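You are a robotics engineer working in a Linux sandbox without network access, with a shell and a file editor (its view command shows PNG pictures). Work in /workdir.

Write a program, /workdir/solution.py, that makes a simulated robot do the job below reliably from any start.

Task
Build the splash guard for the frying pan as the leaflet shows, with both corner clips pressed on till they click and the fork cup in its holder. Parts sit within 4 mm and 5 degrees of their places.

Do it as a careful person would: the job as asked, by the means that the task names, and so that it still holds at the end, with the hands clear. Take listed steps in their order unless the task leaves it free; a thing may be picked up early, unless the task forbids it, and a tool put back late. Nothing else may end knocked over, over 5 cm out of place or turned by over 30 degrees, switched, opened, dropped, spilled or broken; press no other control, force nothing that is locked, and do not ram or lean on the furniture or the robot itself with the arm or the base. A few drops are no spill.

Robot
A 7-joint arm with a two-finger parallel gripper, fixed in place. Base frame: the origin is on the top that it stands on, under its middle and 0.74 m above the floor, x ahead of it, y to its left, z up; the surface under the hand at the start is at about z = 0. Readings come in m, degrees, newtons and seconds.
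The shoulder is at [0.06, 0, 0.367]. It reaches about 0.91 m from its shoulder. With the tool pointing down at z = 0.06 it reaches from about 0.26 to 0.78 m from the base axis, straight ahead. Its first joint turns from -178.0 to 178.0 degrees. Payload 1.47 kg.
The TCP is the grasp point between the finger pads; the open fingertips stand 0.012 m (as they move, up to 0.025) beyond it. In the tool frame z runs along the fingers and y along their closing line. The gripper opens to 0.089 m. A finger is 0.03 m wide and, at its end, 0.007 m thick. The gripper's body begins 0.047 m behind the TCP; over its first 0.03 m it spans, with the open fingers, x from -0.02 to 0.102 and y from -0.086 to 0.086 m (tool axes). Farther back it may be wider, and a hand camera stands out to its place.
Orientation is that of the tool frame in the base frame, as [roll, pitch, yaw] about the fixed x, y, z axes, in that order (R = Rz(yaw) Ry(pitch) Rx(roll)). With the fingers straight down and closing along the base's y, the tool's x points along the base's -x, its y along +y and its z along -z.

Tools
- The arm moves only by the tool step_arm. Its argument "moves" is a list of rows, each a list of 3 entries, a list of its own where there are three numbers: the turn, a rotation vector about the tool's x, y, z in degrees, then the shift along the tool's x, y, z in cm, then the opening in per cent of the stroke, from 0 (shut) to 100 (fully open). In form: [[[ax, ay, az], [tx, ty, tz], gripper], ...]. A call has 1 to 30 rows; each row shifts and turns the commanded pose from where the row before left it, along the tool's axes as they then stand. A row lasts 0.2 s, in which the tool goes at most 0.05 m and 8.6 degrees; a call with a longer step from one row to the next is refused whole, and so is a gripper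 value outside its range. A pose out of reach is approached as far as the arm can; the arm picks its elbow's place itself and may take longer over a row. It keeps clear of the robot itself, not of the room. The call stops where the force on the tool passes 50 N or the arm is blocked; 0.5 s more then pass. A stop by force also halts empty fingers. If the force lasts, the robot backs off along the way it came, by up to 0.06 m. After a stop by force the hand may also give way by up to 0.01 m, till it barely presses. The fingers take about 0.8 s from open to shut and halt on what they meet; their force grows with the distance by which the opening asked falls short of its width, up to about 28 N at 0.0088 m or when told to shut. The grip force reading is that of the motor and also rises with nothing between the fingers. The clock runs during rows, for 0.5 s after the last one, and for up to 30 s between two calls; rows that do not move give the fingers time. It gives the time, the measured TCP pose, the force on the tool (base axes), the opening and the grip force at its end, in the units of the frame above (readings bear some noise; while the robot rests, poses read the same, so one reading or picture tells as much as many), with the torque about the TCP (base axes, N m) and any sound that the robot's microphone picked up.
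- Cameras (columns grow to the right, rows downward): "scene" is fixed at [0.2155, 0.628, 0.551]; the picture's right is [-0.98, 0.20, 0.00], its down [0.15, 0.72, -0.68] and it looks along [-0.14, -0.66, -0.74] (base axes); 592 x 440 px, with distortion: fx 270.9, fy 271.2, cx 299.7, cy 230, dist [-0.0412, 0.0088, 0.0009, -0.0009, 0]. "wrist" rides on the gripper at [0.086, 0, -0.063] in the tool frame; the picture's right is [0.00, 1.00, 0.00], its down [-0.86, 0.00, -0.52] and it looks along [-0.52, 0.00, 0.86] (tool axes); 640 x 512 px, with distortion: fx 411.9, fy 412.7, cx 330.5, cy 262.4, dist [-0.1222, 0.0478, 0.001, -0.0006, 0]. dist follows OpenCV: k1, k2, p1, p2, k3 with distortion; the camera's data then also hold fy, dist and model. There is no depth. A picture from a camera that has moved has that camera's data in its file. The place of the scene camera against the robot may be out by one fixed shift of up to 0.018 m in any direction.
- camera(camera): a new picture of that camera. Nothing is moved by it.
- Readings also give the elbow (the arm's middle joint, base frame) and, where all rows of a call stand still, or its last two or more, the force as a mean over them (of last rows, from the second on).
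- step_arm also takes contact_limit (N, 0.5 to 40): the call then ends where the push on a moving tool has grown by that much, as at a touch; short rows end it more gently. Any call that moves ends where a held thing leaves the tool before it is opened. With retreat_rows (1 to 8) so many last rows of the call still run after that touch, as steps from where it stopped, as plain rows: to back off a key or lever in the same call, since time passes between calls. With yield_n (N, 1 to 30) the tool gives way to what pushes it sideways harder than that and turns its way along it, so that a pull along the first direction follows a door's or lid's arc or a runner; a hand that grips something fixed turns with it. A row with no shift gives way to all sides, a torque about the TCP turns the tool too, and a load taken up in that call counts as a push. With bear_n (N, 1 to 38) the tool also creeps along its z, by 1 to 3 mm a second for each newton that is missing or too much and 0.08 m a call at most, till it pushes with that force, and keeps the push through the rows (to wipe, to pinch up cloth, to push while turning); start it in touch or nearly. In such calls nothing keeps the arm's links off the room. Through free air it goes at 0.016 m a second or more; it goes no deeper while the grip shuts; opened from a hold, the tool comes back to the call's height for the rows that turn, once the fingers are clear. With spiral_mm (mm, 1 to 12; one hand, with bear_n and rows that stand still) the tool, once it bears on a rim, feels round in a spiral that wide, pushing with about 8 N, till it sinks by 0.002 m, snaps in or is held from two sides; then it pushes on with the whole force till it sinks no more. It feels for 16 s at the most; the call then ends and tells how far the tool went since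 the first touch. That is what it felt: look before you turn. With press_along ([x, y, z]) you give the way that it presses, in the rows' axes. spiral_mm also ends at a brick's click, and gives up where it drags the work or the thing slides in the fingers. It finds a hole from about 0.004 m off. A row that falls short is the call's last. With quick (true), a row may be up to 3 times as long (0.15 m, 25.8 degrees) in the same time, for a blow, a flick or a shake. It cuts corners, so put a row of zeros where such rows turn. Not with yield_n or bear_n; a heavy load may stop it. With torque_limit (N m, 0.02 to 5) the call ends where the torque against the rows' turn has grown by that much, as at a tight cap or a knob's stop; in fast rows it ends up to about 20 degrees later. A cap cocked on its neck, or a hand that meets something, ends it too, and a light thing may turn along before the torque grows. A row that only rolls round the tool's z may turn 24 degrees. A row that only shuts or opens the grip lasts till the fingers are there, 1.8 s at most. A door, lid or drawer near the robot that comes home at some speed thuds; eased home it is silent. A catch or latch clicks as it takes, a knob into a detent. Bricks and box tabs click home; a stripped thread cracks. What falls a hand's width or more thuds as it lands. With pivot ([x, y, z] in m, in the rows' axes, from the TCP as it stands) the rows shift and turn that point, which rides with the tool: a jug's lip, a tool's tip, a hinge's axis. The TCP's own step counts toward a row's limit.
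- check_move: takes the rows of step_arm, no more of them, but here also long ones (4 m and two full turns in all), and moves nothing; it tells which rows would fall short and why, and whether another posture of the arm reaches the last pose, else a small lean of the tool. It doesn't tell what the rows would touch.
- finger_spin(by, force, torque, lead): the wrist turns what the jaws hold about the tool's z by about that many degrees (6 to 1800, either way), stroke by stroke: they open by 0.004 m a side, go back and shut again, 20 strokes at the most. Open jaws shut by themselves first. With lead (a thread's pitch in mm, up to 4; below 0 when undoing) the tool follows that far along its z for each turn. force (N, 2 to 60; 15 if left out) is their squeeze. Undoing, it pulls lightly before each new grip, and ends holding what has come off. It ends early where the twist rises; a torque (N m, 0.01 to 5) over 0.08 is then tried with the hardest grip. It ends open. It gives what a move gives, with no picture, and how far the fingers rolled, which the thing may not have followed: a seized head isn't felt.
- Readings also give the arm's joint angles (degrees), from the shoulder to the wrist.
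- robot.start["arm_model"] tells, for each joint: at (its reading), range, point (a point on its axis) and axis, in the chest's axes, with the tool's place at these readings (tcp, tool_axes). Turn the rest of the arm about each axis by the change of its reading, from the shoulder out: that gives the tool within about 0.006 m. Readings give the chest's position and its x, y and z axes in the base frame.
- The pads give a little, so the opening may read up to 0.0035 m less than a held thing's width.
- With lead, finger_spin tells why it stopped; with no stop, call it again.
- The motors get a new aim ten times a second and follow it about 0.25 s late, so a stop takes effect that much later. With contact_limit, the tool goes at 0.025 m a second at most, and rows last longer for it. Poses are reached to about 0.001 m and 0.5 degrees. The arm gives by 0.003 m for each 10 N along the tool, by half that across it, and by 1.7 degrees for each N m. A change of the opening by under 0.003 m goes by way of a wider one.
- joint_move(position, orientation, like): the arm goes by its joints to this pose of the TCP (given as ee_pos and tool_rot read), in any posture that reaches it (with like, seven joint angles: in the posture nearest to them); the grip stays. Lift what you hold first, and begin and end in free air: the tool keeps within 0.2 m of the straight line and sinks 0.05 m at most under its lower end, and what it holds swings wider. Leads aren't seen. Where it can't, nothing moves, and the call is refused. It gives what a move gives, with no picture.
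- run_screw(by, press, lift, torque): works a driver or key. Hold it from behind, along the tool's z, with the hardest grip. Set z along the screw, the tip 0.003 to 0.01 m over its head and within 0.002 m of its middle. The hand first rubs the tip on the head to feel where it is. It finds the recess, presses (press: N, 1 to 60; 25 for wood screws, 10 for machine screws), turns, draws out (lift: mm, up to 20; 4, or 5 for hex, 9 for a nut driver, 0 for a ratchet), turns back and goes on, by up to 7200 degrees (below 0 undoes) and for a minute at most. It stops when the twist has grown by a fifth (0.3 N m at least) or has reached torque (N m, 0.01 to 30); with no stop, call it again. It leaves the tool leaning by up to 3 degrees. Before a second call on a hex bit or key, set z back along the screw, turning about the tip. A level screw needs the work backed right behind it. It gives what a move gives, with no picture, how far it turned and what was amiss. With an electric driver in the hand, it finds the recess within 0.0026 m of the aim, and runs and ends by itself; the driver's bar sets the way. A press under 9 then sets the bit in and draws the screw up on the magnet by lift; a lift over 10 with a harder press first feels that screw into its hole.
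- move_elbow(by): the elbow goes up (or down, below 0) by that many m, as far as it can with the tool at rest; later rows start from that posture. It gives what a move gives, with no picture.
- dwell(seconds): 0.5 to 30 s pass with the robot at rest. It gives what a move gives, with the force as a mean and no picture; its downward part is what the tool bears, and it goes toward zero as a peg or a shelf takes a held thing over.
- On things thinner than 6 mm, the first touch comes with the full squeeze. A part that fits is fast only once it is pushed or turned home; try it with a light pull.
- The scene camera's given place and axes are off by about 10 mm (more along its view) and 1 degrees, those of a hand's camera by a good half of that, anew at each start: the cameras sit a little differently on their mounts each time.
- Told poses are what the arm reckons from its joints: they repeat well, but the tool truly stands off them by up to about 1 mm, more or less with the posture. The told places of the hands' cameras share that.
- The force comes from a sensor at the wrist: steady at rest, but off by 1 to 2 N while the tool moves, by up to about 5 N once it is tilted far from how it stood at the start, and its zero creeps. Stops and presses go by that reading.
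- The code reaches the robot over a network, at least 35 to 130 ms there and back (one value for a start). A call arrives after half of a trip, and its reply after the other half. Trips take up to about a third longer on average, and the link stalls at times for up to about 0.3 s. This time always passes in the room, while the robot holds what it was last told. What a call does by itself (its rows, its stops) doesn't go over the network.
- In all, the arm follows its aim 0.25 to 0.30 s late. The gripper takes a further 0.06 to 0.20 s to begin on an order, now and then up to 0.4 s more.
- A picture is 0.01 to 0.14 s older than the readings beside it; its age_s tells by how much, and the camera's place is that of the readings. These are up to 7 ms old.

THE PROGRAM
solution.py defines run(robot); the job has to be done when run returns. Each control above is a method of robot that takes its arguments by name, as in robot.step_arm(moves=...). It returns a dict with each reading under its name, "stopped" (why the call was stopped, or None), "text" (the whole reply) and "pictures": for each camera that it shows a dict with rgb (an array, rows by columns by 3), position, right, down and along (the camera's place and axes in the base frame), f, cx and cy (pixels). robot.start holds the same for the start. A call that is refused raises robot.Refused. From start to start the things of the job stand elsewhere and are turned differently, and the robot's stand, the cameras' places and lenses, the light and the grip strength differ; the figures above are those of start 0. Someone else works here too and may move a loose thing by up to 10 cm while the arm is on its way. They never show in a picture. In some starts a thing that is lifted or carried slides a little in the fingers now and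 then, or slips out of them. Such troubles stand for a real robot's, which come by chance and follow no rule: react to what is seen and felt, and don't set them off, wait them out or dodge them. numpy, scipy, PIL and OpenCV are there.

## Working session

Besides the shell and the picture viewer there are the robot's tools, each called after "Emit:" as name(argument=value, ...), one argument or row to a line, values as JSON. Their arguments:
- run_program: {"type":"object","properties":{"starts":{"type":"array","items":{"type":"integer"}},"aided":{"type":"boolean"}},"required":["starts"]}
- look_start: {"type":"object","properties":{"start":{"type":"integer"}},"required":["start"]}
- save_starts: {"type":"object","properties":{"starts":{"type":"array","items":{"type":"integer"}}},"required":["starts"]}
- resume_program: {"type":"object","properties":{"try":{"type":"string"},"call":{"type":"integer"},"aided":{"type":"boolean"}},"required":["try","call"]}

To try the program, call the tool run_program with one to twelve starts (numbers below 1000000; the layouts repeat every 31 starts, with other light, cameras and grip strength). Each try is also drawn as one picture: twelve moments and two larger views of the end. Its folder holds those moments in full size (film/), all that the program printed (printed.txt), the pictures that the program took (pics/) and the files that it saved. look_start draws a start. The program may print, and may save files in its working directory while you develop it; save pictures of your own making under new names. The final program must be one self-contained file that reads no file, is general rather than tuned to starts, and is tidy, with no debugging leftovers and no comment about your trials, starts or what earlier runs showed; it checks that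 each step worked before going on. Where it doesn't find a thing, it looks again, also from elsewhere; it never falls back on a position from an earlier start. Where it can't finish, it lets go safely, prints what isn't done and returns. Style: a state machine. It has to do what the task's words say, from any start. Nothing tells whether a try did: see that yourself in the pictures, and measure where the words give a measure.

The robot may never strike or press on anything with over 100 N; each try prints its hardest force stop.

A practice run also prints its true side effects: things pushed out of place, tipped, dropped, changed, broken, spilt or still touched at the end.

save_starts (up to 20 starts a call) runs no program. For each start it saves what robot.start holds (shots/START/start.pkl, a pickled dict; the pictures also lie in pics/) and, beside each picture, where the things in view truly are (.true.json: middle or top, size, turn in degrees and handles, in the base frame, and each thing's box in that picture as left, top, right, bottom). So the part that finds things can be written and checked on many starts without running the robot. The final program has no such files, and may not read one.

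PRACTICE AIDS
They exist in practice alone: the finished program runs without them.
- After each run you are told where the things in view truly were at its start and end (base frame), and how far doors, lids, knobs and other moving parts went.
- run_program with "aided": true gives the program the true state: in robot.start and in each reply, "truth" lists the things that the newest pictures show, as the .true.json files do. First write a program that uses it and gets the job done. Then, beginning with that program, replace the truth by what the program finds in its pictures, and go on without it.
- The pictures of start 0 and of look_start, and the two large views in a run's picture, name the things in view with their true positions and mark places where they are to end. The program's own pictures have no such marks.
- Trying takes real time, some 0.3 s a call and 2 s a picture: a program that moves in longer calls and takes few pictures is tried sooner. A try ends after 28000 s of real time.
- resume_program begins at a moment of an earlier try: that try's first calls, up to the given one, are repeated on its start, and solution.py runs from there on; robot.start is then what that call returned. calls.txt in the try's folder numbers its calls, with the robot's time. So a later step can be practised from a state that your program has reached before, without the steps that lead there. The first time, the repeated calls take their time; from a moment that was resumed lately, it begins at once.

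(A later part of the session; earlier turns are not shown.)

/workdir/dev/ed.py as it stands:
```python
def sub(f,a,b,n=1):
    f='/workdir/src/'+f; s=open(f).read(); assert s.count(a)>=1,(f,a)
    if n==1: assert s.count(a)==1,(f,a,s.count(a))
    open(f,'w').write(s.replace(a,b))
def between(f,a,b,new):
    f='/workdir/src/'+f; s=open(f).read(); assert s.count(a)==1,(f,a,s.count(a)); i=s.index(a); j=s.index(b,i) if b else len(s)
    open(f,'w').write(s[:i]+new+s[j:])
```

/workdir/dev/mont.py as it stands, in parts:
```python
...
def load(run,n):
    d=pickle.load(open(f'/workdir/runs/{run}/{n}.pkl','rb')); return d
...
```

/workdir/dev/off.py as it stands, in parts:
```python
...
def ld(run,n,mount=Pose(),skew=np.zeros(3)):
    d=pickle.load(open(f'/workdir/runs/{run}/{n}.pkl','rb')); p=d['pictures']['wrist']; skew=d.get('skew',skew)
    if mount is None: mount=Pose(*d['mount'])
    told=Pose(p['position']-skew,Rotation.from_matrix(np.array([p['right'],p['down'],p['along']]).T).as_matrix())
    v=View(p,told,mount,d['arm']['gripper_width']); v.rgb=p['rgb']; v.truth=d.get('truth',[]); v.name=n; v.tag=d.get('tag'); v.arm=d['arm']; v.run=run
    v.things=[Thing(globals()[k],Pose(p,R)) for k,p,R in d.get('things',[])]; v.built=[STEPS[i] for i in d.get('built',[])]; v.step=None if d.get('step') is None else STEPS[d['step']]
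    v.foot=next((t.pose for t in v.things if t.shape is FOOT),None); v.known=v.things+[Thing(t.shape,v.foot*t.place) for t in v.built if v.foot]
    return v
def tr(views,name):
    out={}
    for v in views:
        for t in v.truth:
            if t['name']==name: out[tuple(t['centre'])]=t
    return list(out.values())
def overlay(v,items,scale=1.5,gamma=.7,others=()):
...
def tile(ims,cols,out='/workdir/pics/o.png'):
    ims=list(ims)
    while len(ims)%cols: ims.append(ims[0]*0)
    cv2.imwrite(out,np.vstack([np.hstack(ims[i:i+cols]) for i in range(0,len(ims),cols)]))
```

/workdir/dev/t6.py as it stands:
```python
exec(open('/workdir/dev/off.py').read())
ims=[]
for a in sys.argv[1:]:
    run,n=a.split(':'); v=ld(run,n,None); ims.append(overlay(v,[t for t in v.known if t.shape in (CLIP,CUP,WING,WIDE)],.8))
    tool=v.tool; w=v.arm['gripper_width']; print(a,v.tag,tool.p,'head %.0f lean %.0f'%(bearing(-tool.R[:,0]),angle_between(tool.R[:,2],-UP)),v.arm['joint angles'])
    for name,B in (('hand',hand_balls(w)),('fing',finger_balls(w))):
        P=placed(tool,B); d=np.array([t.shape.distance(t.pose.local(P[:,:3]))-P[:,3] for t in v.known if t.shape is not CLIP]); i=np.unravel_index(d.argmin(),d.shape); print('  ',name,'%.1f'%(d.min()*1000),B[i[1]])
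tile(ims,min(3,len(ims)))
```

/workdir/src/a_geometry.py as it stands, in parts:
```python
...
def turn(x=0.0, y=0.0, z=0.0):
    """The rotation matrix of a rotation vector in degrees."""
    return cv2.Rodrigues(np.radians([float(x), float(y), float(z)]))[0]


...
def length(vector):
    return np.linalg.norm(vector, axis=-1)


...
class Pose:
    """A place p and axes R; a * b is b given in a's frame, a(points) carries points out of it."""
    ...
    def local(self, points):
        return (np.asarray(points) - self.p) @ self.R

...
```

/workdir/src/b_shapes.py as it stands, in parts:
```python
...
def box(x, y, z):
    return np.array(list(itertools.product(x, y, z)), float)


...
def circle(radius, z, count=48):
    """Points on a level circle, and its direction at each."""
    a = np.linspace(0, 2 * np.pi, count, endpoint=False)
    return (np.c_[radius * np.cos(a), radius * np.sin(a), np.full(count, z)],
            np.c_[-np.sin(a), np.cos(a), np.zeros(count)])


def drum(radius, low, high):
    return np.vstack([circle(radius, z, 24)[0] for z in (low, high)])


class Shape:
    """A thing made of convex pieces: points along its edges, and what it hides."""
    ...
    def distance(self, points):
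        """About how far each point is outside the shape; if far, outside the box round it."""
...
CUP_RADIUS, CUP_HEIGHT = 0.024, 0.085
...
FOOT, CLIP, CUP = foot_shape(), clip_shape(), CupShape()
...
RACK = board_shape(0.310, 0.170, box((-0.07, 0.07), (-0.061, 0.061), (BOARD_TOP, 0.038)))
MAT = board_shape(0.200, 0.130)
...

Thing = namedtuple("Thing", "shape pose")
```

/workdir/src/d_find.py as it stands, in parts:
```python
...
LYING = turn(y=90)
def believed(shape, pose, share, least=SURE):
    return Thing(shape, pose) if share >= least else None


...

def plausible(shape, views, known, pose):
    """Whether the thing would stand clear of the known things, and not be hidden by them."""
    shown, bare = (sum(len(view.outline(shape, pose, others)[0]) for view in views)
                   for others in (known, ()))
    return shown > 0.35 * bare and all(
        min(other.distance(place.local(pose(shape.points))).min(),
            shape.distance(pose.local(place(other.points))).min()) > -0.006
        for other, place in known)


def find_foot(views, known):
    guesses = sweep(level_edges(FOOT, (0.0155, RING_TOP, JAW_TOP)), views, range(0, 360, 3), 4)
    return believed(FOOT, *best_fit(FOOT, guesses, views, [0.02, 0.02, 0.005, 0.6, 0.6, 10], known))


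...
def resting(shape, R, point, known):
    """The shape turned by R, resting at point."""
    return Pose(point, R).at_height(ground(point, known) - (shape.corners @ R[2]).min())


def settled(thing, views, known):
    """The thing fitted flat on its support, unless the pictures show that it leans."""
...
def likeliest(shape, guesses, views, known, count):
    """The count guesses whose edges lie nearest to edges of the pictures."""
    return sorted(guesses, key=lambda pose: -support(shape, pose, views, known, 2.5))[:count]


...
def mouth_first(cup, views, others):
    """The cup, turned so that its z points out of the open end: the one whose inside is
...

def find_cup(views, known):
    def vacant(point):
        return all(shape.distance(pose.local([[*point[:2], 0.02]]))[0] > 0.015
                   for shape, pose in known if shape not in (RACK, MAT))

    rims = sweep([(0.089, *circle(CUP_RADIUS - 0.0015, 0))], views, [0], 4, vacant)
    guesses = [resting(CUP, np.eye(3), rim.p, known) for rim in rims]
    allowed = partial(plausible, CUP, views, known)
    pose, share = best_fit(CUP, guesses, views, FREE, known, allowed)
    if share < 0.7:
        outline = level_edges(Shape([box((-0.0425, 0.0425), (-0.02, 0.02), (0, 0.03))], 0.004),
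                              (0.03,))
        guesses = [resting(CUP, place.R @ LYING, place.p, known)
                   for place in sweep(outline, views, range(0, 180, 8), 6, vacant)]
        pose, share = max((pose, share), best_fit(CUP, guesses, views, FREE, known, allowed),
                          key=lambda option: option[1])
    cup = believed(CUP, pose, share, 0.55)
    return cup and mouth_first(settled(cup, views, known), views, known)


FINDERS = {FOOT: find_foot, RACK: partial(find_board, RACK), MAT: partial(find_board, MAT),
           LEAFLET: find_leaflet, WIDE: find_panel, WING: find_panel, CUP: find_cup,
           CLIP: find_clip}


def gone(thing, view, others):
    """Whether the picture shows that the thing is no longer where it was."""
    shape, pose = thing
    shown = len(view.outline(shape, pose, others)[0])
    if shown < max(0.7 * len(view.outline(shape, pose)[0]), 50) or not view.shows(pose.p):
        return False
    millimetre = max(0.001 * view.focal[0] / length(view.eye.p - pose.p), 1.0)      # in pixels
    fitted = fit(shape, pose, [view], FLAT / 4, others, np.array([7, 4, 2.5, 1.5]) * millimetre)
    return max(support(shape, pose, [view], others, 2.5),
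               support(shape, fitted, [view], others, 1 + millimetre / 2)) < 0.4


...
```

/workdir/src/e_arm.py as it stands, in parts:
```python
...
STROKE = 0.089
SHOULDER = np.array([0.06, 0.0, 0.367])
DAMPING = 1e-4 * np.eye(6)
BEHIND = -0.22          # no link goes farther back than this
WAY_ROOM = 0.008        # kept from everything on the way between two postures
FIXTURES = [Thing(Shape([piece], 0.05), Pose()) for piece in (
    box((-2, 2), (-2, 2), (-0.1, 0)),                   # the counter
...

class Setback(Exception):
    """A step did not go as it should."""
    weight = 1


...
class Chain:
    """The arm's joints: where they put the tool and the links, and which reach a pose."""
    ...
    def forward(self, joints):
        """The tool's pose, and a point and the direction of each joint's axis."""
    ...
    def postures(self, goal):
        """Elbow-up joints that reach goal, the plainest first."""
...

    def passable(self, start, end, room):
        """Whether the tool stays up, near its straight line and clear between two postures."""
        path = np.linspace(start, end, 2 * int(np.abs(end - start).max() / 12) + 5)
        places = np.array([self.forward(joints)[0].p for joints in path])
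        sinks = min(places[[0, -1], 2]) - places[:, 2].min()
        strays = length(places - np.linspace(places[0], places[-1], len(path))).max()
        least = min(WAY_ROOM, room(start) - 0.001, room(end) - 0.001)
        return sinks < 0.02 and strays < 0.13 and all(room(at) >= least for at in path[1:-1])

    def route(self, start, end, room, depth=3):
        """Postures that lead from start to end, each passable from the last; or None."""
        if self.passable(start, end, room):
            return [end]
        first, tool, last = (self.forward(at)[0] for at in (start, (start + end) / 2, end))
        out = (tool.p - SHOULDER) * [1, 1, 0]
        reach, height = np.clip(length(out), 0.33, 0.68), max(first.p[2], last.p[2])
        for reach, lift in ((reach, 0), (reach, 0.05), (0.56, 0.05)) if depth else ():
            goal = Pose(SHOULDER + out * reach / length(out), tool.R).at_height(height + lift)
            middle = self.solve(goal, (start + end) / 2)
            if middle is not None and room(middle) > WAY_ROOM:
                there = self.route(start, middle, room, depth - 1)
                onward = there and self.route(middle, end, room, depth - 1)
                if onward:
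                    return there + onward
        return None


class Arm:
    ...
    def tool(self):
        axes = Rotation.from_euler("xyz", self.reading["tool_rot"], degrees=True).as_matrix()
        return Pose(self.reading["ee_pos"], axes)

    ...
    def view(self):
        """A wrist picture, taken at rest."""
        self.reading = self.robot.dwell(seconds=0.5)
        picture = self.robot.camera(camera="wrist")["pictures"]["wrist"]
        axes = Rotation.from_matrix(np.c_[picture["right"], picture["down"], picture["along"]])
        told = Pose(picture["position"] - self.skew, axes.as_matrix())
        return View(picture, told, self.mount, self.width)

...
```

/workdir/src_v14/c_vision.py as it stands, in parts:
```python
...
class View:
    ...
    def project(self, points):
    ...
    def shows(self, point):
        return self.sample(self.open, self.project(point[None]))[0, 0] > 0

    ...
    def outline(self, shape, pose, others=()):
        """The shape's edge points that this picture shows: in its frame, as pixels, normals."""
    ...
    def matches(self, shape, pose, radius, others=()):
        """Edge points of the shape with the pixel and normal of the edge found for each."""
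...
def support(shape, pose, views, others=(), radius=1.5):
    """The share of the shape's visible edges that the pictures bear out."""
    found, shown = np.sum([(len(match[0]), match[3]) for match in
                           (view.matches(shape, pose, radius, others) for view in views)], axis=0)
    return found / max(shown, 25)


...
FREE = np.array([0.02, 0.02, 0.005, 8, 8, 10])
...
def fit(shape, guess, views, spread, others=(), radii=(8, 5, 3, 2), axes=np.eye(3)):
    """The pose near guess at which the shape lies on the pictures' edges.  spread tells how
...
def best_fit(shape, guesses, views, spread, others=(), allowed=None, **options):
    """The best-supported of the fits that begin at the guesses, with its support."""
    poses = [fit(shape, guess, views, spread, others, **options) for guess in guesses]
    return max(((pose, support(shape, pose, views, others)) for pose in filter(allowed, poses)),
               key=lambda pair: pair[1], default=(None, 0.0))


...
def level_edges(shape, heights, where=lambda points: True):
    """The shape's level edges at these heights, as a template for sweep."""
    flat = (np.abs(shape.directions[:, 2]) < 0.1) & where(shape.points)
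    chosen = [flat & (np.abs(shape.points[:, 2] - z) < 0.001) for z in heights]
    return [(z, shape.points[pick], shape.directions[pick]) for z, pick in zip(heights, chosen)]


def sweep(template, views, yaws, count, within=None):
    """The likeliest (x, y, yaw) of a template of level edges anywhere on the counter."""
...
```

```bash
cd /workdir && cat runs/018_start57/log.txt | cut -c1-190 | tail -90; cat runs/018_start57/printed.txt
```

```text
 261.1 approach v28 the fork cup
   over v28 [ 0.2 -1.3  0.4] 0.94 true-est[-1.4 -0.3 0.7] tilt 0/0
 275.2 grip     v29 the fork cup
   width 0.0481 held [-0.289  0.    -0.435]
   DROP test at 0.16
 288.7 recover  v30 the fork cup
 291.3 search   v30 the fork cup
   at_place the fork cup none
   find fork cup None
   find fork cup ('fork cup', array([ 0.091, -0.003,  0.024]), 90, 0.78, 'true-est[409.3 371.5 7.0] tilt 90/78')
 321.6 examine  v36 the fork cup
   GONE v36 fork cup [ 0.091 -0.003  0.024] true-est[409.3 371.5 7.0] tilt 90/78
   GONE v37 splash guard leaflet [0.112 0.526 0.   ] 
   !! Mishap the fork cup is not where it was [0.0905, -0.1329, 0.1671] 0.0888
 334.0 recover  v38 the fork cup
 334.0 search   v38 the fork cup
   at_place the fork cup none
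   find splash guard leaflet ('splash guard leaflet', array([0.173, 0.301, 0.   ]), 0, 0.8, '')
   find fork cup ('fork cup', array([0.502, 0.372, 0.024]), 90, 0.42, 'true-est[-2.0 -3.4 7.0] tilt 90/78')
 355.7 examine  v42 the fork cup
 367.1 plan     v44 the fork cup
   from [0.502 0.372 0.024] tilt 90 to [0.36  0.528 0.032] lean 15 15 cost 37 PARK
 367.1 approach v44 the fork cup
   over v44 NONE true-est[-2.0 -3.4 7.0] tilt 90/78
   !! Setback the fork cup is not where it was [0.506, 0.3937, 0.1237] 0.0681
 399.8 recover  v45 the fork cup
 401.9 search   v45 the fork cup
   at_place the fork cup none
   find fork cup ('fork cup', array([0.502, 0.373, 0.024]), 90, 0.49, 'true-est[-2.2 -3.7 7.0] tilt 90/78')
 420.3 examine  v49 the fork cup
 428.5 plan     v51 the fork cup
   from [0.502 0.373 0.024] tilt 90 to [0.36  0.528 0.032] lean 21 15 cost 55 PARK
 428.5 approach v51 the fork cup
   over v51 NONE true-est[-2.2 -3.7 7.0] tilt 90/78
   !! Setback the fork cup is not where it was [0.5099, 0.3932, 0.1229] 0.0681
 465.2 recover  v52 the fork cup
 467.4 search   v52 the fork cup
   at_place the fork cup none
   find fork cup ('fork cup', array([0.502, 0.373, 0.024]), 90, 0.47, 'true-est[-2.2 -3.8 7.0] tilt 90/78')
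 486.2 examine  v56 the fork cup
 494.5 plan     v58 the fork cup
   from [0.502 0.373 0.024] tilt 90 to [0.36  0.528 0.032] lean 21 15 cost 56 PARK
 494.5 approach v58 the fork cup
   over v58 NONE true-est[-2.2 -3.8 7.0] tilt 90/78
   !! Setback the fork cup is not where it was [0.5029, 0.3951, 0.1227] 0.0681
 530.8 recover  v59 the fork cup
 533.0 search   v59 the fork cup
   at_place the fork cup none
   find fork cup ('fork cup', array([0.502, 0.372, 0.024]), 90, 0.47, 'true-est[-2.3 -3.5 7.0] tilt 90/78')
 551.3 examine  v63 the fork cup
 559.6 plan     v65 the fork cup
   from [0.502 0.372 0.024] tilt 90 to [0.36  0.528 0.032] lean 30 30 cost 73 PARK
 559.6 approach v65 the fork cup
   over v65 [-1.9 -2.   0.4] 0.52 true-est[-0.4 -1.5 6.6] tilt 90/78
 597.5 grip     v66 the fork cup
   width 0.0467 held [-0.121 -0.     0.106]
 605.0 carry    v67 the fork cup
 609.2 park     v67 the fork cup
   lower gap 1.1 xy [-0.046 -0.365] F [0.2, 0.5, 0.2]  stopped in row 10: the force on the tool chan
 625.1 search   v68 the fork cup
   at_place the fork cup none
   find fork cup ('fork cup', array([0.359, 0.53 , 0.032]), 90, 0.65, 'true-est[-0.6 -0.6 -0.0] tilt 90/90')
 643.8 examine  v72 the fork cup
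 651.9 plan     v74 the fork cup
   from [0.359 0.53  0.032] tilt 90 to [0.539 0.186 0.052] lean 30 60 cost 119 
 651.9 approach v74 the fork cup
   over v74 [0.6 0.  0.2] 0.98 true-est[-1.2 -0.7 -0.2] tilt 90/90
 662.1 grip     v75 the fork cup
   width 0.0471 held [0.274 0.    0.543]
 669.8 carry    v76 the fork cup
 679.1 seat     v76 the fork cup
   foot [2.24  0.418] -0.07 true-est[-1.3 -2.4 0.0] tilt 0/0 | held [ 0.2  0.3 -0.5] [0. 0. 0.] true-est[-1.0 -0.2 -1.6] tilt 0/0
   lower gap 17.8 xy [-0.294 -1.745] F [-1.4, -2.3, -0.5]  stopped in row 9: the force on the tool chang
   foot [ 1.517 -0.512] -0.17 true-est[-2.5 -1.8 0.0] tilt 0/0 | held [ 0.2  0.3 -0.5] [0. 0. 0.] true-est[-0.6 0.1 -1.3] tilt 0/0
   lower gap 17.7 xy [-1.001 -0.887] F [-1.7, -2.0, -0.6]  stopped in row 9: the force on the tool chang
   foot [0.349 0.101] -0.03 true-est[-2.8 -1.9 0.0] tilt 0/0 | held [ 0.2  0.3 -0.5] [0. 0. 0.] true-est[-0.7 -0.5 -1.5] tilt 0/0
   lower gap 23.0 xy [-1.001 -1.341] F [-1.1, -0.3, 0.5]  stopped in row 9: the force on the tool chang
   foot [-0.169 -0.216] 0.01 true-est[-2.7 -1.7 0.0] tilt 0/0 | held [ 0.2  0.3 -0.4] [0. 0. 0.] true-est[-0.4 0.1 -1.6] tilt 0/0
   lower gap 1.2 xy [ 1.027 -2.395] F [0.2, -0.9, 0.5]  stopped in row 10: the force on the tool chan
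 735.0 check    v80 the fork cup
   at_place the fork cup True [ 0.403 -1.572  0.157] [ 0.1  0.  -0. ] 1.00 true-est[-2.0 -1.0 0.3] tilt 0/0
 736.1 inspect  v81 
   foot [-0.764  0.382] -0.25 true-est[-1.5 -1.9 0.0] tilt 0/0
   at_place the wide panel False [ 2.499 -0.813 15.817] [ 0.6 -6.4  0.2] 0.88 true-est[-0.9 -1.0 -0.8] tilt 6/6
   at_place the wing by the holder True [ 0.806 -1.348  0.95 ] [ 1.4 -0.   0. ] 0.96 true-est[-1.6 -2.4 -0.9] tilt 1/1
   at_place the other wing True [ 1.922 -1.949  0.565] [1.  0.1 0. ] 0.89 true-est[-0.5 -0.2 -0.6] tilt 1/1
   at_place the clip by the holder False [ 0.768 -6.234 30.493] [ 3.  -0.3  0.9] 0.82 true-est[0.0 -1.5 -1.5] tilt 3/6
   at_place the other clip False [ 1.62  -4.807  0.341] [0.2 0.  0. ] 0.73 true-est[0.1 -1.7 -0.3] tilt 0/6
   at_place the fork cup True [-0.471 -0.732  0.277] [-0. -0.  0.] 0.98 true-est[-1.5 -1.5 0.2] tilt 0/0
 748.7 give_up  v84 
carry: the fork cup has slipped out of the fingers
examine: the fork cup is not where it was
approach: the fork cup is not where it was
approach: the fork cup is not where it was
approach: the fork cup is not where it was
Not done: the wide panel, the clip by the holder, the other clip
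```

```bash
cd /workdir && python3 dev/t6.py 018_start57:v44 018_start57:v36 018_start57:v37 018_start57:v76 018_start57:v79 018_start57:v80; cat runs/018_start57/calls.txt | tail -32 | cut -c1-260
```

```text
018_start57:v44 approach [0.51 0.39 0.12] head -100 lean 15 [44.5, 47.8, -0.1, 79.6, -9.4, 65.1, -30.2]
   hand 56.9 [-0.05  0.01 -0.09  0.02]
   fing 45.9 [-0.01  0.04  0.01  0.  ]
018_start57:v36 examine [0.09 0.13 0.17] head -90 lean 30 [80.6, -23.9, 2.2, 169.3, -3.2, 64.3, -5.6]
   hand 42.5 [ 0.09  0.   -0.07  0.03]
   fing 73.6 [ 0.01  0.05 -0.02  0.01]
018_start57:v37 examine [ 0.09 -0.13  0.17] head 90 lean 30 [-80.6, -22.9, -2.4, 168.5, 3.1, 64.2, 5.2]
   hand 160.8 [ 0.   -0.06 -0.03  0.02]
   fing 147.1 [ 0.01 -0.05  0.01  0.  ]
018_start57:v76 seat [0.55 0.18 0.29] head -26 lean 60 [2.0, 63.8, 8.4, 37.7, 29.4, 127.8, -137.1]
   hand 129.0 [ 0.   -0.04 -0.03  0.02]
   fing 103.5 [-0.01 -0.03  0.02  0.  ]
018_start57:v79 seat [0.56 0.18 0.29] head -26 lean 60 [-1.3, 68.3, 19.5, 31.3, 22.0, 129.1, -132.6]
   hand 129.6 [ 0.   -0.04 -0.03  0.02]
   fing 104.0 [-0.01 -0.03  0.02  0.  ]
018_start57:v80 check [0.55 0.18 0.29] head -26 lean 60 [-3.5, 62.9, 22.1, 41.8, 19.9, 124.2, -133.5]
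   hand 125.7 [ 0.   -0.05 -0.03  0.02]
   fing 103.8 [-0.01 -0.04  0.01  0.  ]
314 681.4 s step_arm
315 690.0 s step_arm
316 692.6 s step_arm
317 693.7 s dwell
318 693.8 s camera
319 694.9 s step_arm
320 703.6 s step_arm
321 706.2 s step_arm
322 707.3 s dwell
323 707.4 s camera
324 708.5 s step_arm
325 717.0 s step_arm
326 719.4 s step_arm
327 720.4 s dwell
328 720.5 s camera
329 721.6 s step_arm
330 731.0 s step_arm
331 732.4 s step_arm
332 735.0 s step_arm
333 736.1 s dwell
334 736.1 s camera
335 737.7 s step_arm
336 740.1 s joint_move
337 741.1 s dwell
338 741.2 s camera
339 743.8 s joint_move
340 744.9 s dwell
341 745.0 s camera
342 747.6 s joint_move
343 748.7 s dwell
344 748.7 s camera
345 752.2 s step_arm
```

View /workdir/pics/o.png

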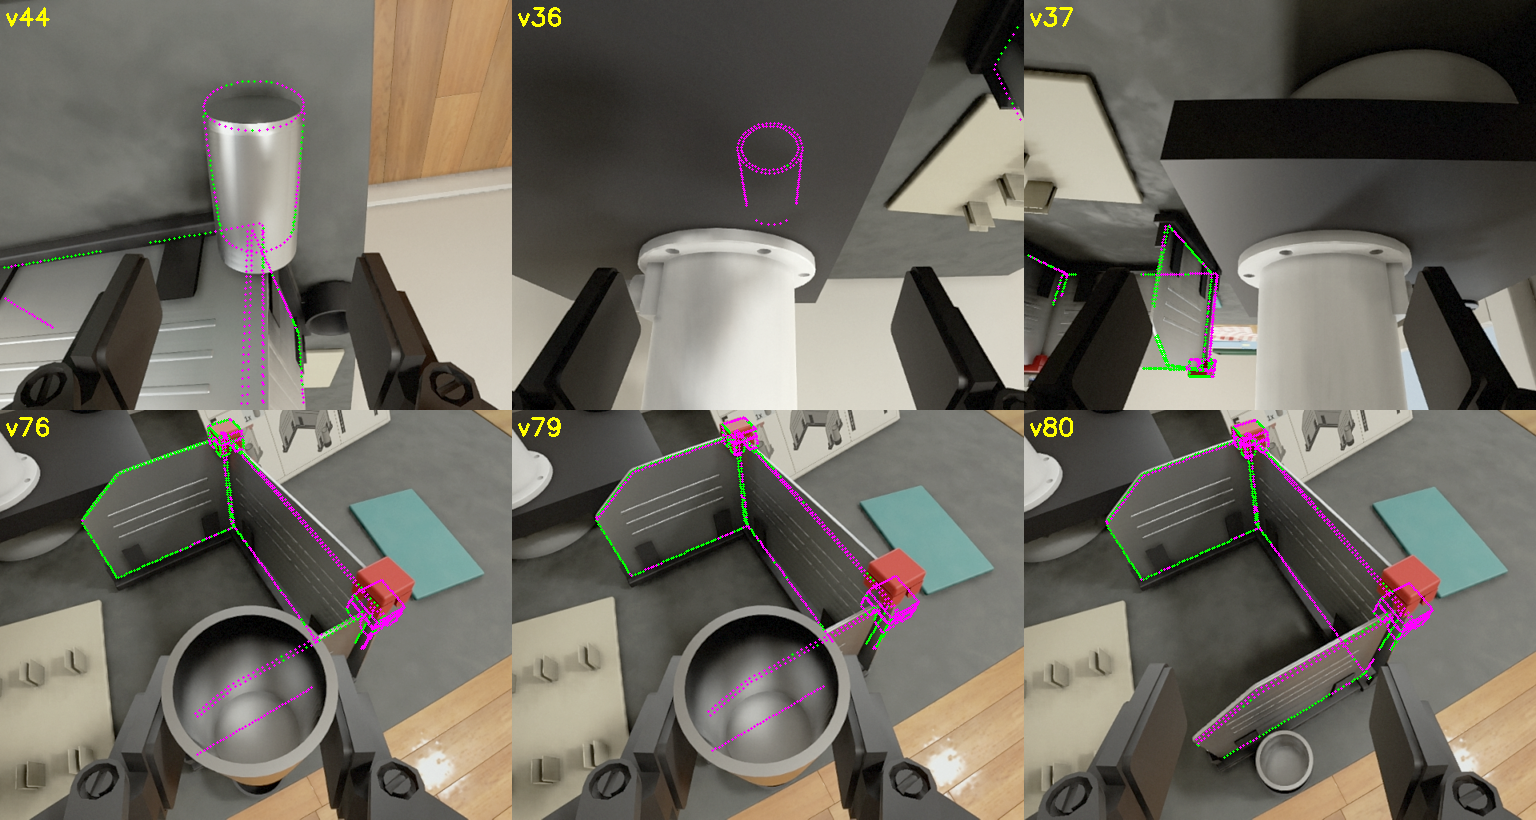

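View /workdir/runs/018_start57/film.png

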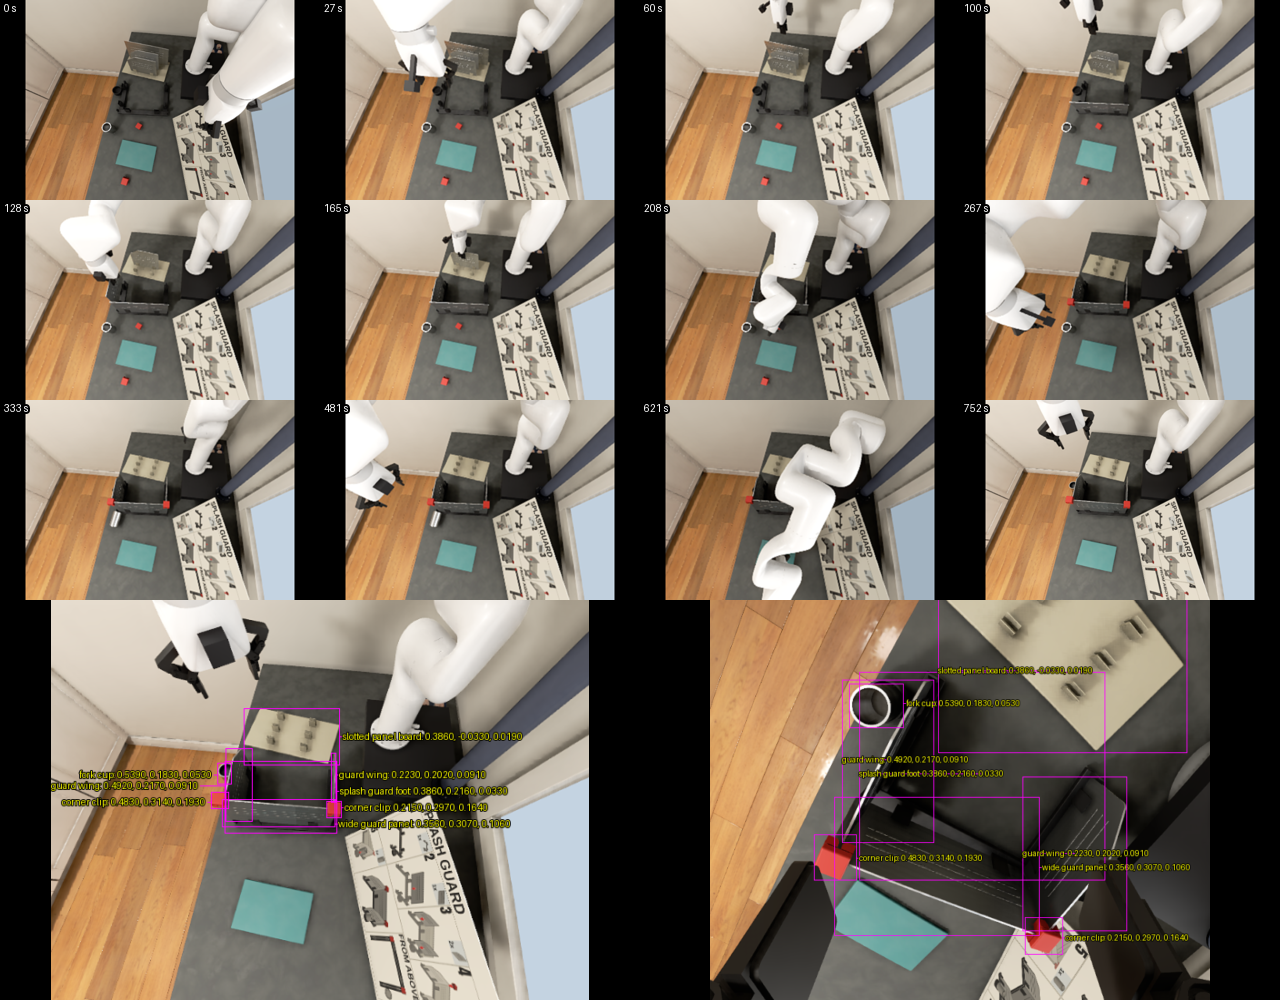

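```bash
cd /workdir && cat > /tmp/q.py <<'E'
exec(open('/workdir/dev/off.py').read())
for run,rng,names in (('018_start57',range(58,70),('wide guard panel',)),('018_start58',range(76,83),('splash guard foot',))):
    for i in rng:
        v=ld(run,'v%02d'%i,None)
        print(run,i,v.tag,v.tool.p,[ (t['centre'],t['tilt']) for t in v.truth if t['name'] in names])
ims=[overlay(ld('018_start58','v%02d'%i,None),[],.8) for i in (32,33,34,35,38,39)]
tile(ims,3)
E
python3 /tmp/q.py
```

```text
018_start57 58 approach [0.5  0.39 0.12] [([0.352, 0.306, 0.091], 0)]
018_start57 59 search [0.59 0.14 0.35] [([0.352, 0.306, 0.091], 0)]
018_start57 60 search [0.55 0.26 0.35] [([0.352, 0.306, 0.091], 0)]
018_start57 61 search [0.57 0.35 0.32] [([0.352, 0.306, 0.091], 0)]
018_start57 62 search [0.49 0.44 0.32] [([0.352, 0.306, 0.091], 0)]
018_start57 63 examine [0.52 0.44 0.22] [([0.352, 0.306, 0.091], 0)]
018_start57 64 examine [0.48 0.27 0.19] [([0.352, 0.306, 0.091], 0)]
018_start57 65 approach [0.51 0.4  0.12] [([0.352, 0.306, 0.091], 0)]
018_start57 66 grip [0.5  0.4  0.04] [([0.352, 0.306, 0.091], 0)]
018_start57 67 park [0.35 0.55 0.26] [([0.356, 0.307, 0.106], 6)]
018_start57 68 search [0.59 0.14 0.35] [([0.356, 0.307, 0.106], 6)]
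018_start57 69 search [0.55 0.26 0.35] [([0.356, 0.307, 0.106], 6)]
018_start58 76 search [0.4  0.24 0.33] [([0.364, 0.169, 0.033], 0)]
018_start58 77 search [0.31 0.33 0.33] [([0.364, 0.169, 0.033], 0)]
018_start58 78 examine [0.13 0.12 0.17] [([0.364, 0.169, 0.033], 0)]
018_start58 79 examine [ 0.14 -0.14  0.17] [([0.327, -0.076, 0.033], 0)]
018_start58 80 search [0.49 0.3  0.35] [([0.328, -0.076, 0.033], 0)]
018_start58 81 search [0.41 0.39 0.35] [([0.328, -0.076, 0.033], 0)]
018_start58 82 search [0.28 0.52 0.31] [([0.328, -0.076, 0.033], 0)]
```

View /workdir/pics/o.png

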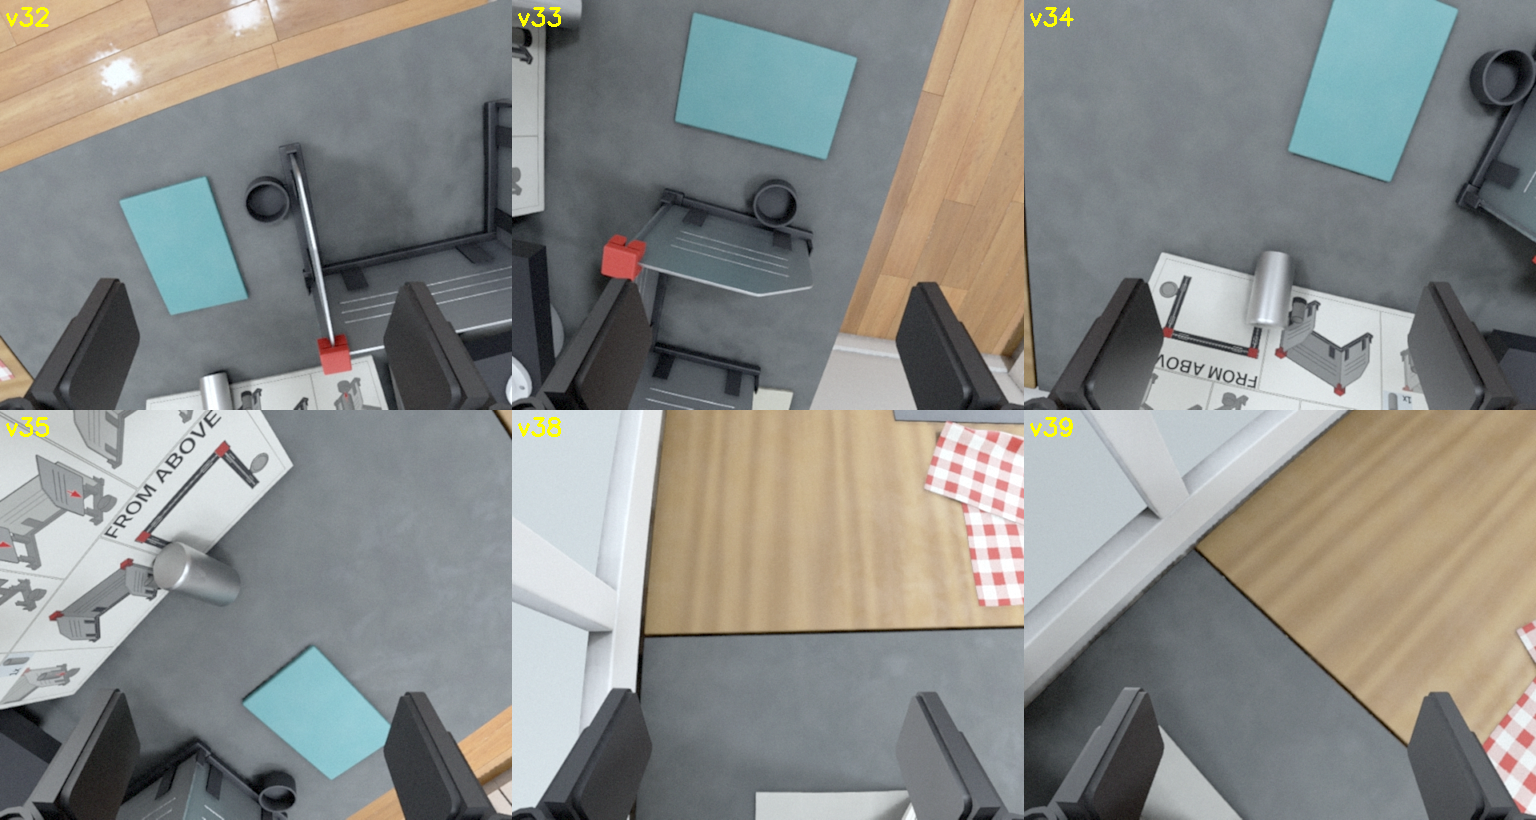

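```bash
cd /workdir && awk '$2>470 && $2<484 || $2>530 && $2<548' runs/018_start58/calls.txt | tr '\n' ';'; ls runs/018_start58 | grep -v pkl; cat dev/t10.py; cat > /tmp/q.py <<'E'
exec(open('/workdir/dev/off.py').read())
st=pickle.load(open('/workdir/shots/27/start.pkl','rb'))
ch=Chain(st)
for a,b in ((66,67),(78,79)):
    v,w=ld('018_start58','v%02d'%a,None),ld('018_start58','v%02d'%b,None)
    print(v.arm['joint angles'],w.arm['joint angles'],v.tool.p,w.tool.p, w.arm['ft_force'])
    j0,j1=np.array(v.arm['joint angles']),np.array(w.arm['joint angles'])
    known=[t for t in v.known if t.shape is not CUP]
    room=partial(ch.room,width=.089,obstacles=known)
    r=ch.route(j0,j1,room); print([ (x.round(0),ch.forward(x)[0].p) for x in r] if r else None)
    print([round(room(j)*1000) for j in np.linspace(j0,j1,12)])
    print([(t.pose.p) for t in known])
E
python3 /tmp/q.py
```

```text
267 470.1 s dwell;268 470.2 s camera;269 472.9 s joint_move;270 474.0 s dwell;271 474.1 s camera;272 475.8 s joint_move;273 477.5 s joint_move;274 478.7 s joint_move;275 479.9 s joint_move;276 481.6 s joint_move;277 482.7 s dwell;278 482.8 s camera;279 483.8 s step_arm;309 530.2 s joint_move;310 531.3 s dwell;311 531.4 s camera;312 534.1 s joint_move;313 535.2 s dwell;314 535.3 s camera;315 537.8 s joint_move;316 540.3 s joint_move;317 542.5 s joint_move;318 543.6 s dwell;319 543.7 s camera;320 544.8 s step_arm;321 547.5 s joint_move;calls.txt
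film
film.png
log.txt
pics
printed.txt
solution.py
exec(open('/workdir/dev/off.py').read())
run,n=sys.argv[1].split(':'); v=ld(run,n,None); s=run.split('start')[1]
class A: pass
st=pickle.load(open(f'/workdir/shots/{int(s)%31}/start.pkl','rb')); arm=A(); arm.chain=ch=Chain(st); arm.joints=np.array(v.arm['joint angles'])
step=v.step; place=v.foot*step.place; print(step.name,place.p,place.yaw)
KEY={FOOT:'FOOT',RACK:'RACK',MAT:'MAT',LEAFLET:'LEAFLET',WIDE:'WIDE',WING:'WING',CLIP:'CLIP',CUP:'CUP'}
print([(KEY[t.shape],t.pose.p,round(t.pose.yaw)) for t in v.known])
for thing in [t for t in v.things if t.shape is step.shape]:
    P=Planner(arm,[k for k in v.known if k is not thing],[])
    for pitch in HANDLING[step.shape].pitches[:9]:
        for g in grips(step.shape,pitch):
            print(thing.pose.p,pitch,'pick',[round(s.cost) for s in P.stops_at(step.shape,thing.pose,g)],'put',[round(s.cost) for s in P.stops_at(step.shape,place,g)])
    t=P.direct(thing,place); print('direct',t and t.cost); t=t or P.detour(thing,place); print(t and t.place.pose.p,P.free_spots(thing.pose.p))
[72.7, -23.5, 1.3, 169.1, -8.7, 63.4, -10.9] [-74.2, -19.7, 0.3, 166.1, 8.7, 62.9, 9.6] [0.13 0.12 0.17] [ 0.13 -0.14  0.17] [0.0, 1.4, 1.4]
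[(array([ 35.,   6.,   1., 128.,  -5.,  75.,  -7.]), array([0.34, 0.18, 0.22])), (array([ -1.,  12.,   1., 130.,  -1.,  67.,  -0.]), array([ 0.39, -0.  ,  0.17])), (array([-19.,   6.,   1., 128.,   2.,  75.,   3.]), array([ 0.38, -0.1 ,  0.22])), (array([-37.,  12.,   1., 130.,   4.,  67.,   5.]), array([ 0.33, -0.18,  0.17])), (array([-74., -20.,   0., 166.,   9.,  63.,  10.]), array([ 0.13, -0.14,  0.17]))]
[31, 35, 21, -11, 0, -5, 9, 0, 26, 49, 48, 47]
[array([ 0.38, -0.13, -0.  ]), array([ 0.38,  0.45, -0.  ]), array([ 0.27,  0.15, -0.  ]), array([0.1 , 0.43, 0.  ]), array([0.27, 0.15, 0.09]), array([0.38, 0.28, 0.09]), array([0.36, 0.01, 0.09]), array([0.28, 0.29, 0.16]), array([0.26, 0.02, 0.16])]
[72.6, -23.0, 0.5, 168.7, -9.1, 63.5, -10.8] [-73.5, -20.5, -0.1, 165.8, 10.0, 63.4, 8.5] [0.13 0.12 0.17] [ 0.14 -0.14  0.17] [27.1, 6.2, 12.6]
[(array([ 36.,   6.,   0., 128.,  -4.,  75.,  -7.]), array([0.34, 0.18, 0.22])), (array([ -0.,  11.,   0., 130.,   0.,  67.,  -1.]), array([0.39, 0.  , 0.17])), (array([-18.,   6.,   0., 128.,   3.,  75.,   2.]), array([ 0.38, -0.09,  0.22])), (array([-36.,  11.,   0., 131.,   6.,  67.,   5.]), array([ 0.34, -0.18,  0.17])), (array([-74., -20.,  -0., 166.,  10.,  63.,   8.]), array([ 0.14, -0.14,  0.17]))]
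[32, 36, 19, -10, 0, -3, 9, 1, 26, 51, 51, 50]
[array([ 0.38, -0.13, -0.  ]), array([ 0.38,  0.45, -0.  ]), array([ 0.27,  0.15, -0.  ]), array([0.1 , 0.44, 0.  ]), array([0.27, 0.15, 0.09]), array([0.38, 0.28, 0.09]), array([0.36, 0.01, 0.09]), array([0.28, 0.29, 0.16]), array([0.26, 0.02, 0.16])]
```

```bash
cd /workdir && cat > /tmp/e.py <<'E'
exec(open('/workdir/dev/ed.py').read())
# fixtures belong with the shapes
between('e_arm.py','FIXTURES = [Thing','\n\nclass Setback','')
sub('e_arm.py','SHOULDER = np.array([0.06, 0.0, 0.367])\n','')
sub('e_arm.py','WAY_ROOM = 0.008 ','WAY_ROOM = 0.015 ')
sub('b_shapes.py','''Thing = namedtuple("Thing", "shape pose")
''','''Thing = namedtuple("Thing", "shape pose")
SHOULDER = np.array([0.06, 0.0, 0.367])
COUNTER, STAND, POST, COLUMN = (Thing(Shape([piece], 0.05), Pose()) for piece in (
    box((-2, 2), (-2, 2), (-0.1, 0)), box((-0.15, 0.138), (-0.14, 0.215), (0, 0.1)),
    drum(0.04, 0, 1.2) + [-0.11, 0.165, 0], drum(0.08, 0, 0.43) + SHOULDER * [1, 1, 0]))
FIXTURES = [COUNTER, STAND, POST]
''')
between('e_arm.py','    def passable(','    def route(','''    def passable(self, start, end, room):
        """Whether the tool stays up, near its straight line and clear between two postures."""
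        tools = [self.forward(joints)[0] for joints in np.linspace(start, end, 15)]
        places = np.array([tool.p for tool in tools])
        sinks = min(places[[0, -1], 2]) - places[:, 2].min()
        strays = length(places - np.linspace(places[0], places[-1], 15)).max()
        if sinks > 0.02 or strays > 0.13:
            return False
        corners = [tool(box((-0.1, 0.1), (0,), (-0.25, 0))) for tool in tools]
        way = 14 * length(np.diff(corners, axis=0)).max() + 1e-6
        least, done = max(min(WAY_ROOM, room(start) - 0.002, room(end) - 0.002), -0.006), 0.0
        while done < 1:
            gap = room(start + done * (end - start))
            if gap < least:
                return False
            done += max(gap - least / 2, 0.005) / way
        return True

''')
between('d_find.py','def plausible(','def find_foot(','''def plausible(shape, views, known, pose):
    """Whether the thing would be in sight, and stand clear of the known things."""
    shown, bare = (sum(len(view.outline(shape, pose, others)[0]) for view in views)
                   for others in (known, ()))
    return shown > 0.35 * max(bare, len(shape.points)) and all(
        min(other.distance(place.local(pose(shape.points))).min(),
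            shape.distance(pose.local(place(other.points))).min()) > -0.006
        for other, place in known)


''')
between('d_find.py','def find_cup(','FINDERS =','''def find_cup(views, known):
    """The cup, standing, lying or leaning on something."""
    def vacant(point):
        return length((point - SHOULDER)[:2]) < 0.85 and all(
            shape.distance(pose.local([[*point[:2], 0.02]]))[0] > 0.015
            for shape, pose in [*known, STAND] if shape not in (RACK, MAT))

    def guesses():
        rims = sweep([(0.089, *circle(CUP_RADIUS - 0.0015, 0))], views, [0], 4, vacant)
        yield [resting(CUP, np.eye(3), rim.p, known) for rim in rims]
        sides = Shape([box((-0.0425, 0.0425), (-0.02, 0.02), (0, 0.03))], 0.004)
        places = sweep(level_edges(sides, (0.03,)), views, range(0, 180, 8), 6, vacant)
        yield [resting(CUP, place.R @ LYING, place.p, known) for place in places]
        leaning = [resting(CUP, place.R @ turn(y=90 + lean), place([along, 0, 0]), known)
                   for place in places for lean in (-45, -30, -15, 15, 30, 45)
                   for along in (-0.016, -0.008, 0, 0.008, 0.016)]
        yield likeliest(CUP, leaning, views, known, 10)

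    best, allowed = (None, 0.0), partial(plausible, CUP, views, known)
    for poses in guesses():
        best = max(best, best_fit(CUP, poses, views, FREE, known, allowed), key=lambda fit: fit[1])
        if best[1] >= 0.75:
            break
    cup = believed(CUP, *best, 0.55)
    return cup and mouth_first(settled(cup, views, known), views, known)


''')
sub('d_find.py','''    shown = len(view.outline(shape, pose, others)[0])
    if shown <''','''    others = [*others, STAND, COLUMN]
    shown = len(view.outline(shape, pose, others)[0])
    if shown <''')
E
python3 /tmp/e.py && cat > dev/t15.py <<'E'
# find_cup on consecutive pairs of search views; with truth; and ghost test with the true cup made known
exec(open('/workdir/dev/off.py').read())
for run in sys.argv[1:]:
    run=os.path.basename(run.rstrip('/'))
    V=[]
    for f in sorted(glob.glob(f'/workdir/runs/{run}/v*.pkl'),key=lambda f:int(os.path.basename(f)[1:-4])):
        d=pickle.load(open(f,'rb'))
        if d.get('tag')=='search' and d.get('step')==5: V.append(os.path.basename(f)[:-4])
    seen=set()
    for a,b in list(zip(V[::2],V[1::2])):
        vs=[ld(run,a,None),ld(run,b,None)]
        T=tr(vs,'fork cup'); key=(tuple(vs[0].tool.p.round(2)),T and tuple(np.round(T[0]['centre'],2)))
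        key=str(key)
        if key in seen or not vs[1].foot: continue
        seen.add(key)
        known=[t for t in vs[1].known if t.shape is not CUP]
        t0=time.time(); c=find_cup(vs,known); dt=time.time()-t0
        shown=[bool(T) and bool(v.shows(np.array(T[0]['centre']))) for v in vs]
        if c:
            e=length(c.pose.p-T[0]['centre'])*1000 if T else 999
            print(run,a,'found',c.pose.p,'tilt %.0f/%s'%(c.pose.tilt,T and T[0]['tilt']),'err %.0f'%e,'sup %.2f'%support(*c,vs,known),shown,'%.1fs'%dt,'GHOST' if e>15 else '')
        elif any(shown): print(run,a,'MISSED',T[0]['centre'],T[0]['tilt'],shown)
E
(python3 dev/t15.py runs/018_* > /tmp/a.txt &) ; python3 dev/t15.py runs/016_* runs/015_* > /tmp/b.txt; sleep 20; cat /tmp/a.txt /tmp/b.txt
```

```text
018_start34 v30 found [0.41 0.47 0.04] tilt 0/0 err 1 sup 0.92 [True, True] 0.4s 
018_start34 v32 found [0.41 0.47 0.04] tilt 0/0 err 1 sup 0.96 [True, True] 0.3s 
018_start40 v30 found [0.16 0.42 0.02] tilt 90/90 err 1 sup 0.76 [True, True] 0.9s 
018_start40 v32 found [0.16 0.42 0.02] tilt 90/90 err 1 sup 0.76 [True, True] 0.9s 
018_start40 v41 found [0.26 0.67 0.02] tilt 90/90 err 1 sup 0.76 [True, True] 0.8s 
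018_start42 v30 found [0.33 0.29 0.04] tilt 121/90 err 352 sup 0.56 [False, False] 1.8s GHOST
018_start42 v32 found [0.09 0.67 0.04] tilt 125/90 err 280 sup 0.95 [True, True] 1.8s GHOST
018_start45 v34 found [0.13 0.5  0.02] tilt 90/90 err 1 sup 0.69 [True, True] 2.0s 
018_start45 v43 found [0.32 0.62 0.02] tilt 90/90 err 1 sup 0.85 [True, True] 0.8s 
018_start47 v36 found [0.35 0.49 0.03] tilt 90/90 err 2 sup 0.83 [True, True] 0.8s 
018_start47 v38 found [0.35 0.49 0.03] tilt 90/90 err 2 sup 0.81 [True, True] 0.8s 
018_start47 v45 found [0.27 0.56 0.03] tilt 74/90 err 13 sup 0.88 [False, False] 1.8s 
018_start47 v47 found [0.26 0.57 0.02] tilt 90/90 err 2 sup 0.87 [True, True] 1.1s 
018_start49 v39 found [0.27 0.6  0.04] tilt 0/0 err 2 sup 0.94 [True, True] 0.3s 
018_start49 v43 found [0.35 0.79 0.03] tilt 86/90 err 11 sup 0.51 [True, False] 1.9s 
018_start49 v45 found [0.35 0.78 0.04] tilt 57/90 err 25 sup 0.66 [True, False] 1.8s GHOST
018_start57 v30 found [0.5  0.37 0.03] tilt 102/78 err 1 sup 0.83 [True, True] 2.2s 
018_start57 v32 found [0.5  0.37 0.03] tilt 103/78 err 4 sup 0.81 [True, True] 0.9s 
018_start57 v34 MISSED [0.5, 0.369, 0.031] 78 [True, True]
018_start57 v47 found [0.5  0.37 0.03] tilt 104/78 err 1 sup 0.80 [True, True] 2.1s 
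018_start57 v68 found [0.44 0.49 0.05] tilt 40/90 err 90 sup 0.74 [True, False] 1.6s GHOST
018_start57 v70 found [0.36 0.53 0.03] tilt 90/90 err 1 sup 0.71 [True, True] 2.3s 
018_start58 v32 found [0.11 0.5  0.04] tilt 46/137 err 4 sup 0.86 [True, False] 1.7s 
018_start58 v34 found [0.11 0.5  0.05] tilt 135/137 err 1 sup 0.77 [True, True] 1.9s 
018_start58 v40 found [0.12 0.5  0.05] tilt 49/137 err 3 sup 0.94 [True, False] 1.8s 
016_start36 v50 found [0.39 0.61 0.05] tilt 0/0 err 2 sup 0.98 [True, True] 0.3s 
016_start36 v52 found [0.39 0.61 0.05] tilt 0/0 err 1 sup 1.00 [True, True] 0.2s 
016_start38 v48 found [0.33 0.13 0.03] tilt 76/90 err 705 sup 0.68 [True, False] 1.8s GHOST
016_start38 v50 MISSED [0.359, 0.834, 0.024] 90 [True, True]
016_start38 v56 MISSED [0.359, 0.834, 0.024] 90 [True, True]
016_start40 v54 found [0.22 0.46 0.04] tilt 180/180 err 1 sup 0.86 [True, True] 1.8s 
016_start40 v56 found [0.22 0.46 0.04] tilt 180/180 err 1 sup 0.87 [True, True] 1.6s 
016_start42 v42 found [0.4  0.27 0.02] tilt 90/90 err 417 sup 0.56 [False, False] 1.8s GHOST
016_start42 v44 found [0.5  0.68 0.02] tilt 90/90 err 1 sup 0.55 [True, True] 1.9s 
016_start42 v52 found [0.5  0.68 0.02] tilt 90/90 err 1 sup 0.58 [True, True] 1.7s 
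016_start42 v65 MISSED [0.506, 0.184, 0.053] 180 [True, True]
016_start44 v54 found [0.35 0.16 0.03] tilt 102/90 err 548 sup 0.58 [False, False] 2.0s GHOST
016_start44 v56 found [0.17 0.67 0.02] tilt 90/90 err 6 sup 0.66 [True, True] 2.1s 
016_start44 v62 found [0.34 0.16 0.03] tilt 102/90 err 826 sup 0.59 [False, False] 2.1s GHOST
016_start44 v64 MISSED [0.141, 0.96, 0.024] 90 [True, True]
016_start44 v78 found [0.35 0.23 0.04] tilt 130/90 err 762 sup 0.60 [False, False] 1.9s GHOST
016_start44 v116 MISSED [0.141, 0.96, 0.024] 90 [True, False]
016_start44 v120 found [-0.06 -0.27  0.03] tilt 81/90 err 1249 sup 0.83 [False, False] 1.7s GHOST
016_start44 v150 found [-0.06 -0.23  0.02] tilt 90/90 err 1209 sup 0.67 [False, False] 1.8s GHOST
016_start57 v49 found [0.44 0.49 0.05] tilt 40/90 err 97 sup 0.66 [False, False] 1.8s GHOST
016_start57 v51 found [0.53 0.49 0.02] tilt 90/90 err 2 sup 0.80 [True, True] 0.9s 
016_start57 v59 found [0.53 0.49 0.02] tilt 90/90 err 2 sup 0.80 [True, True] 0.8s 
016_start57 v71 found [0.44 0.24 0.02] tilt 90/90 err 263 sup 0.50 [False, False] 1.8s GHOST
015_start26 v30 found [0.53 0.36 0.02] tilt 90/90 err 3 sup 0.80 [True, True] 2.0s 
015_start26 v32 found [0.53 0.36 0.02] tilt 90/90 err 3 sup 0.79 [True, True] 0.9s 
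015_start26 v36 found [0.53 0.36 0.02] tilt 90/90 err 3 sup 0.78 [True, True] 0.9s 
015_start26 v38 found [0.16 0.35 0.03] tilt 82/90 err 371 sup 0.90 [True, True] 2.5s GHOST
```

```bash
cd /workdir && cat > /tmp/q.py <<'E'
exec(open('/workdir/dev/off.py').read())
ims=[]
for run,i in (('018_start42',32),('015_start26',38),('018_start57',68),('016_start44',120),('016_start38',48),('018_start42',30)):
    vs=[ld(run,'v%02d'%k,None) for k in (i,i+1)]
    known=[t for t in vs[1].known if t.shape is not CUP]
    c=find_cup(vs,known)
    for v in vs:
        im=overlay(v,[c],1.5,others=known); px=(v.project(c.pose.p[None])[0]*1.5).astype(int)
        x=int(np.clip(px[0]-130,0,960-260)); y=int(np.clip(px[1]-130,0,768-260)); ims.append(im[y:y+260,x:x+260])
        print(run,v.name,[int(x) if np.isscalar(x) else len(x) for x in v.matches(*c,1.5,known)[2:]])
tile(ims,6)
E
python3 /tmp/q.py
```

```text
018_start42 v32 [0, 0]
018_start42 v33 [112, 118]
015_start26 v38 [55, 61]
015_start26 v39 [0, 0]
018_start57 v68 [101, 137]
018_start57 v69 [0, 0]
016_start44 v120 [0, 0]
016_start44 v121 [57, 69]
016_start38 v48 [24, 36]
016_start38 v49 [26, 37]
018_start42 v30 [95, 141]
018_start42 v31 [45, 108]
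```

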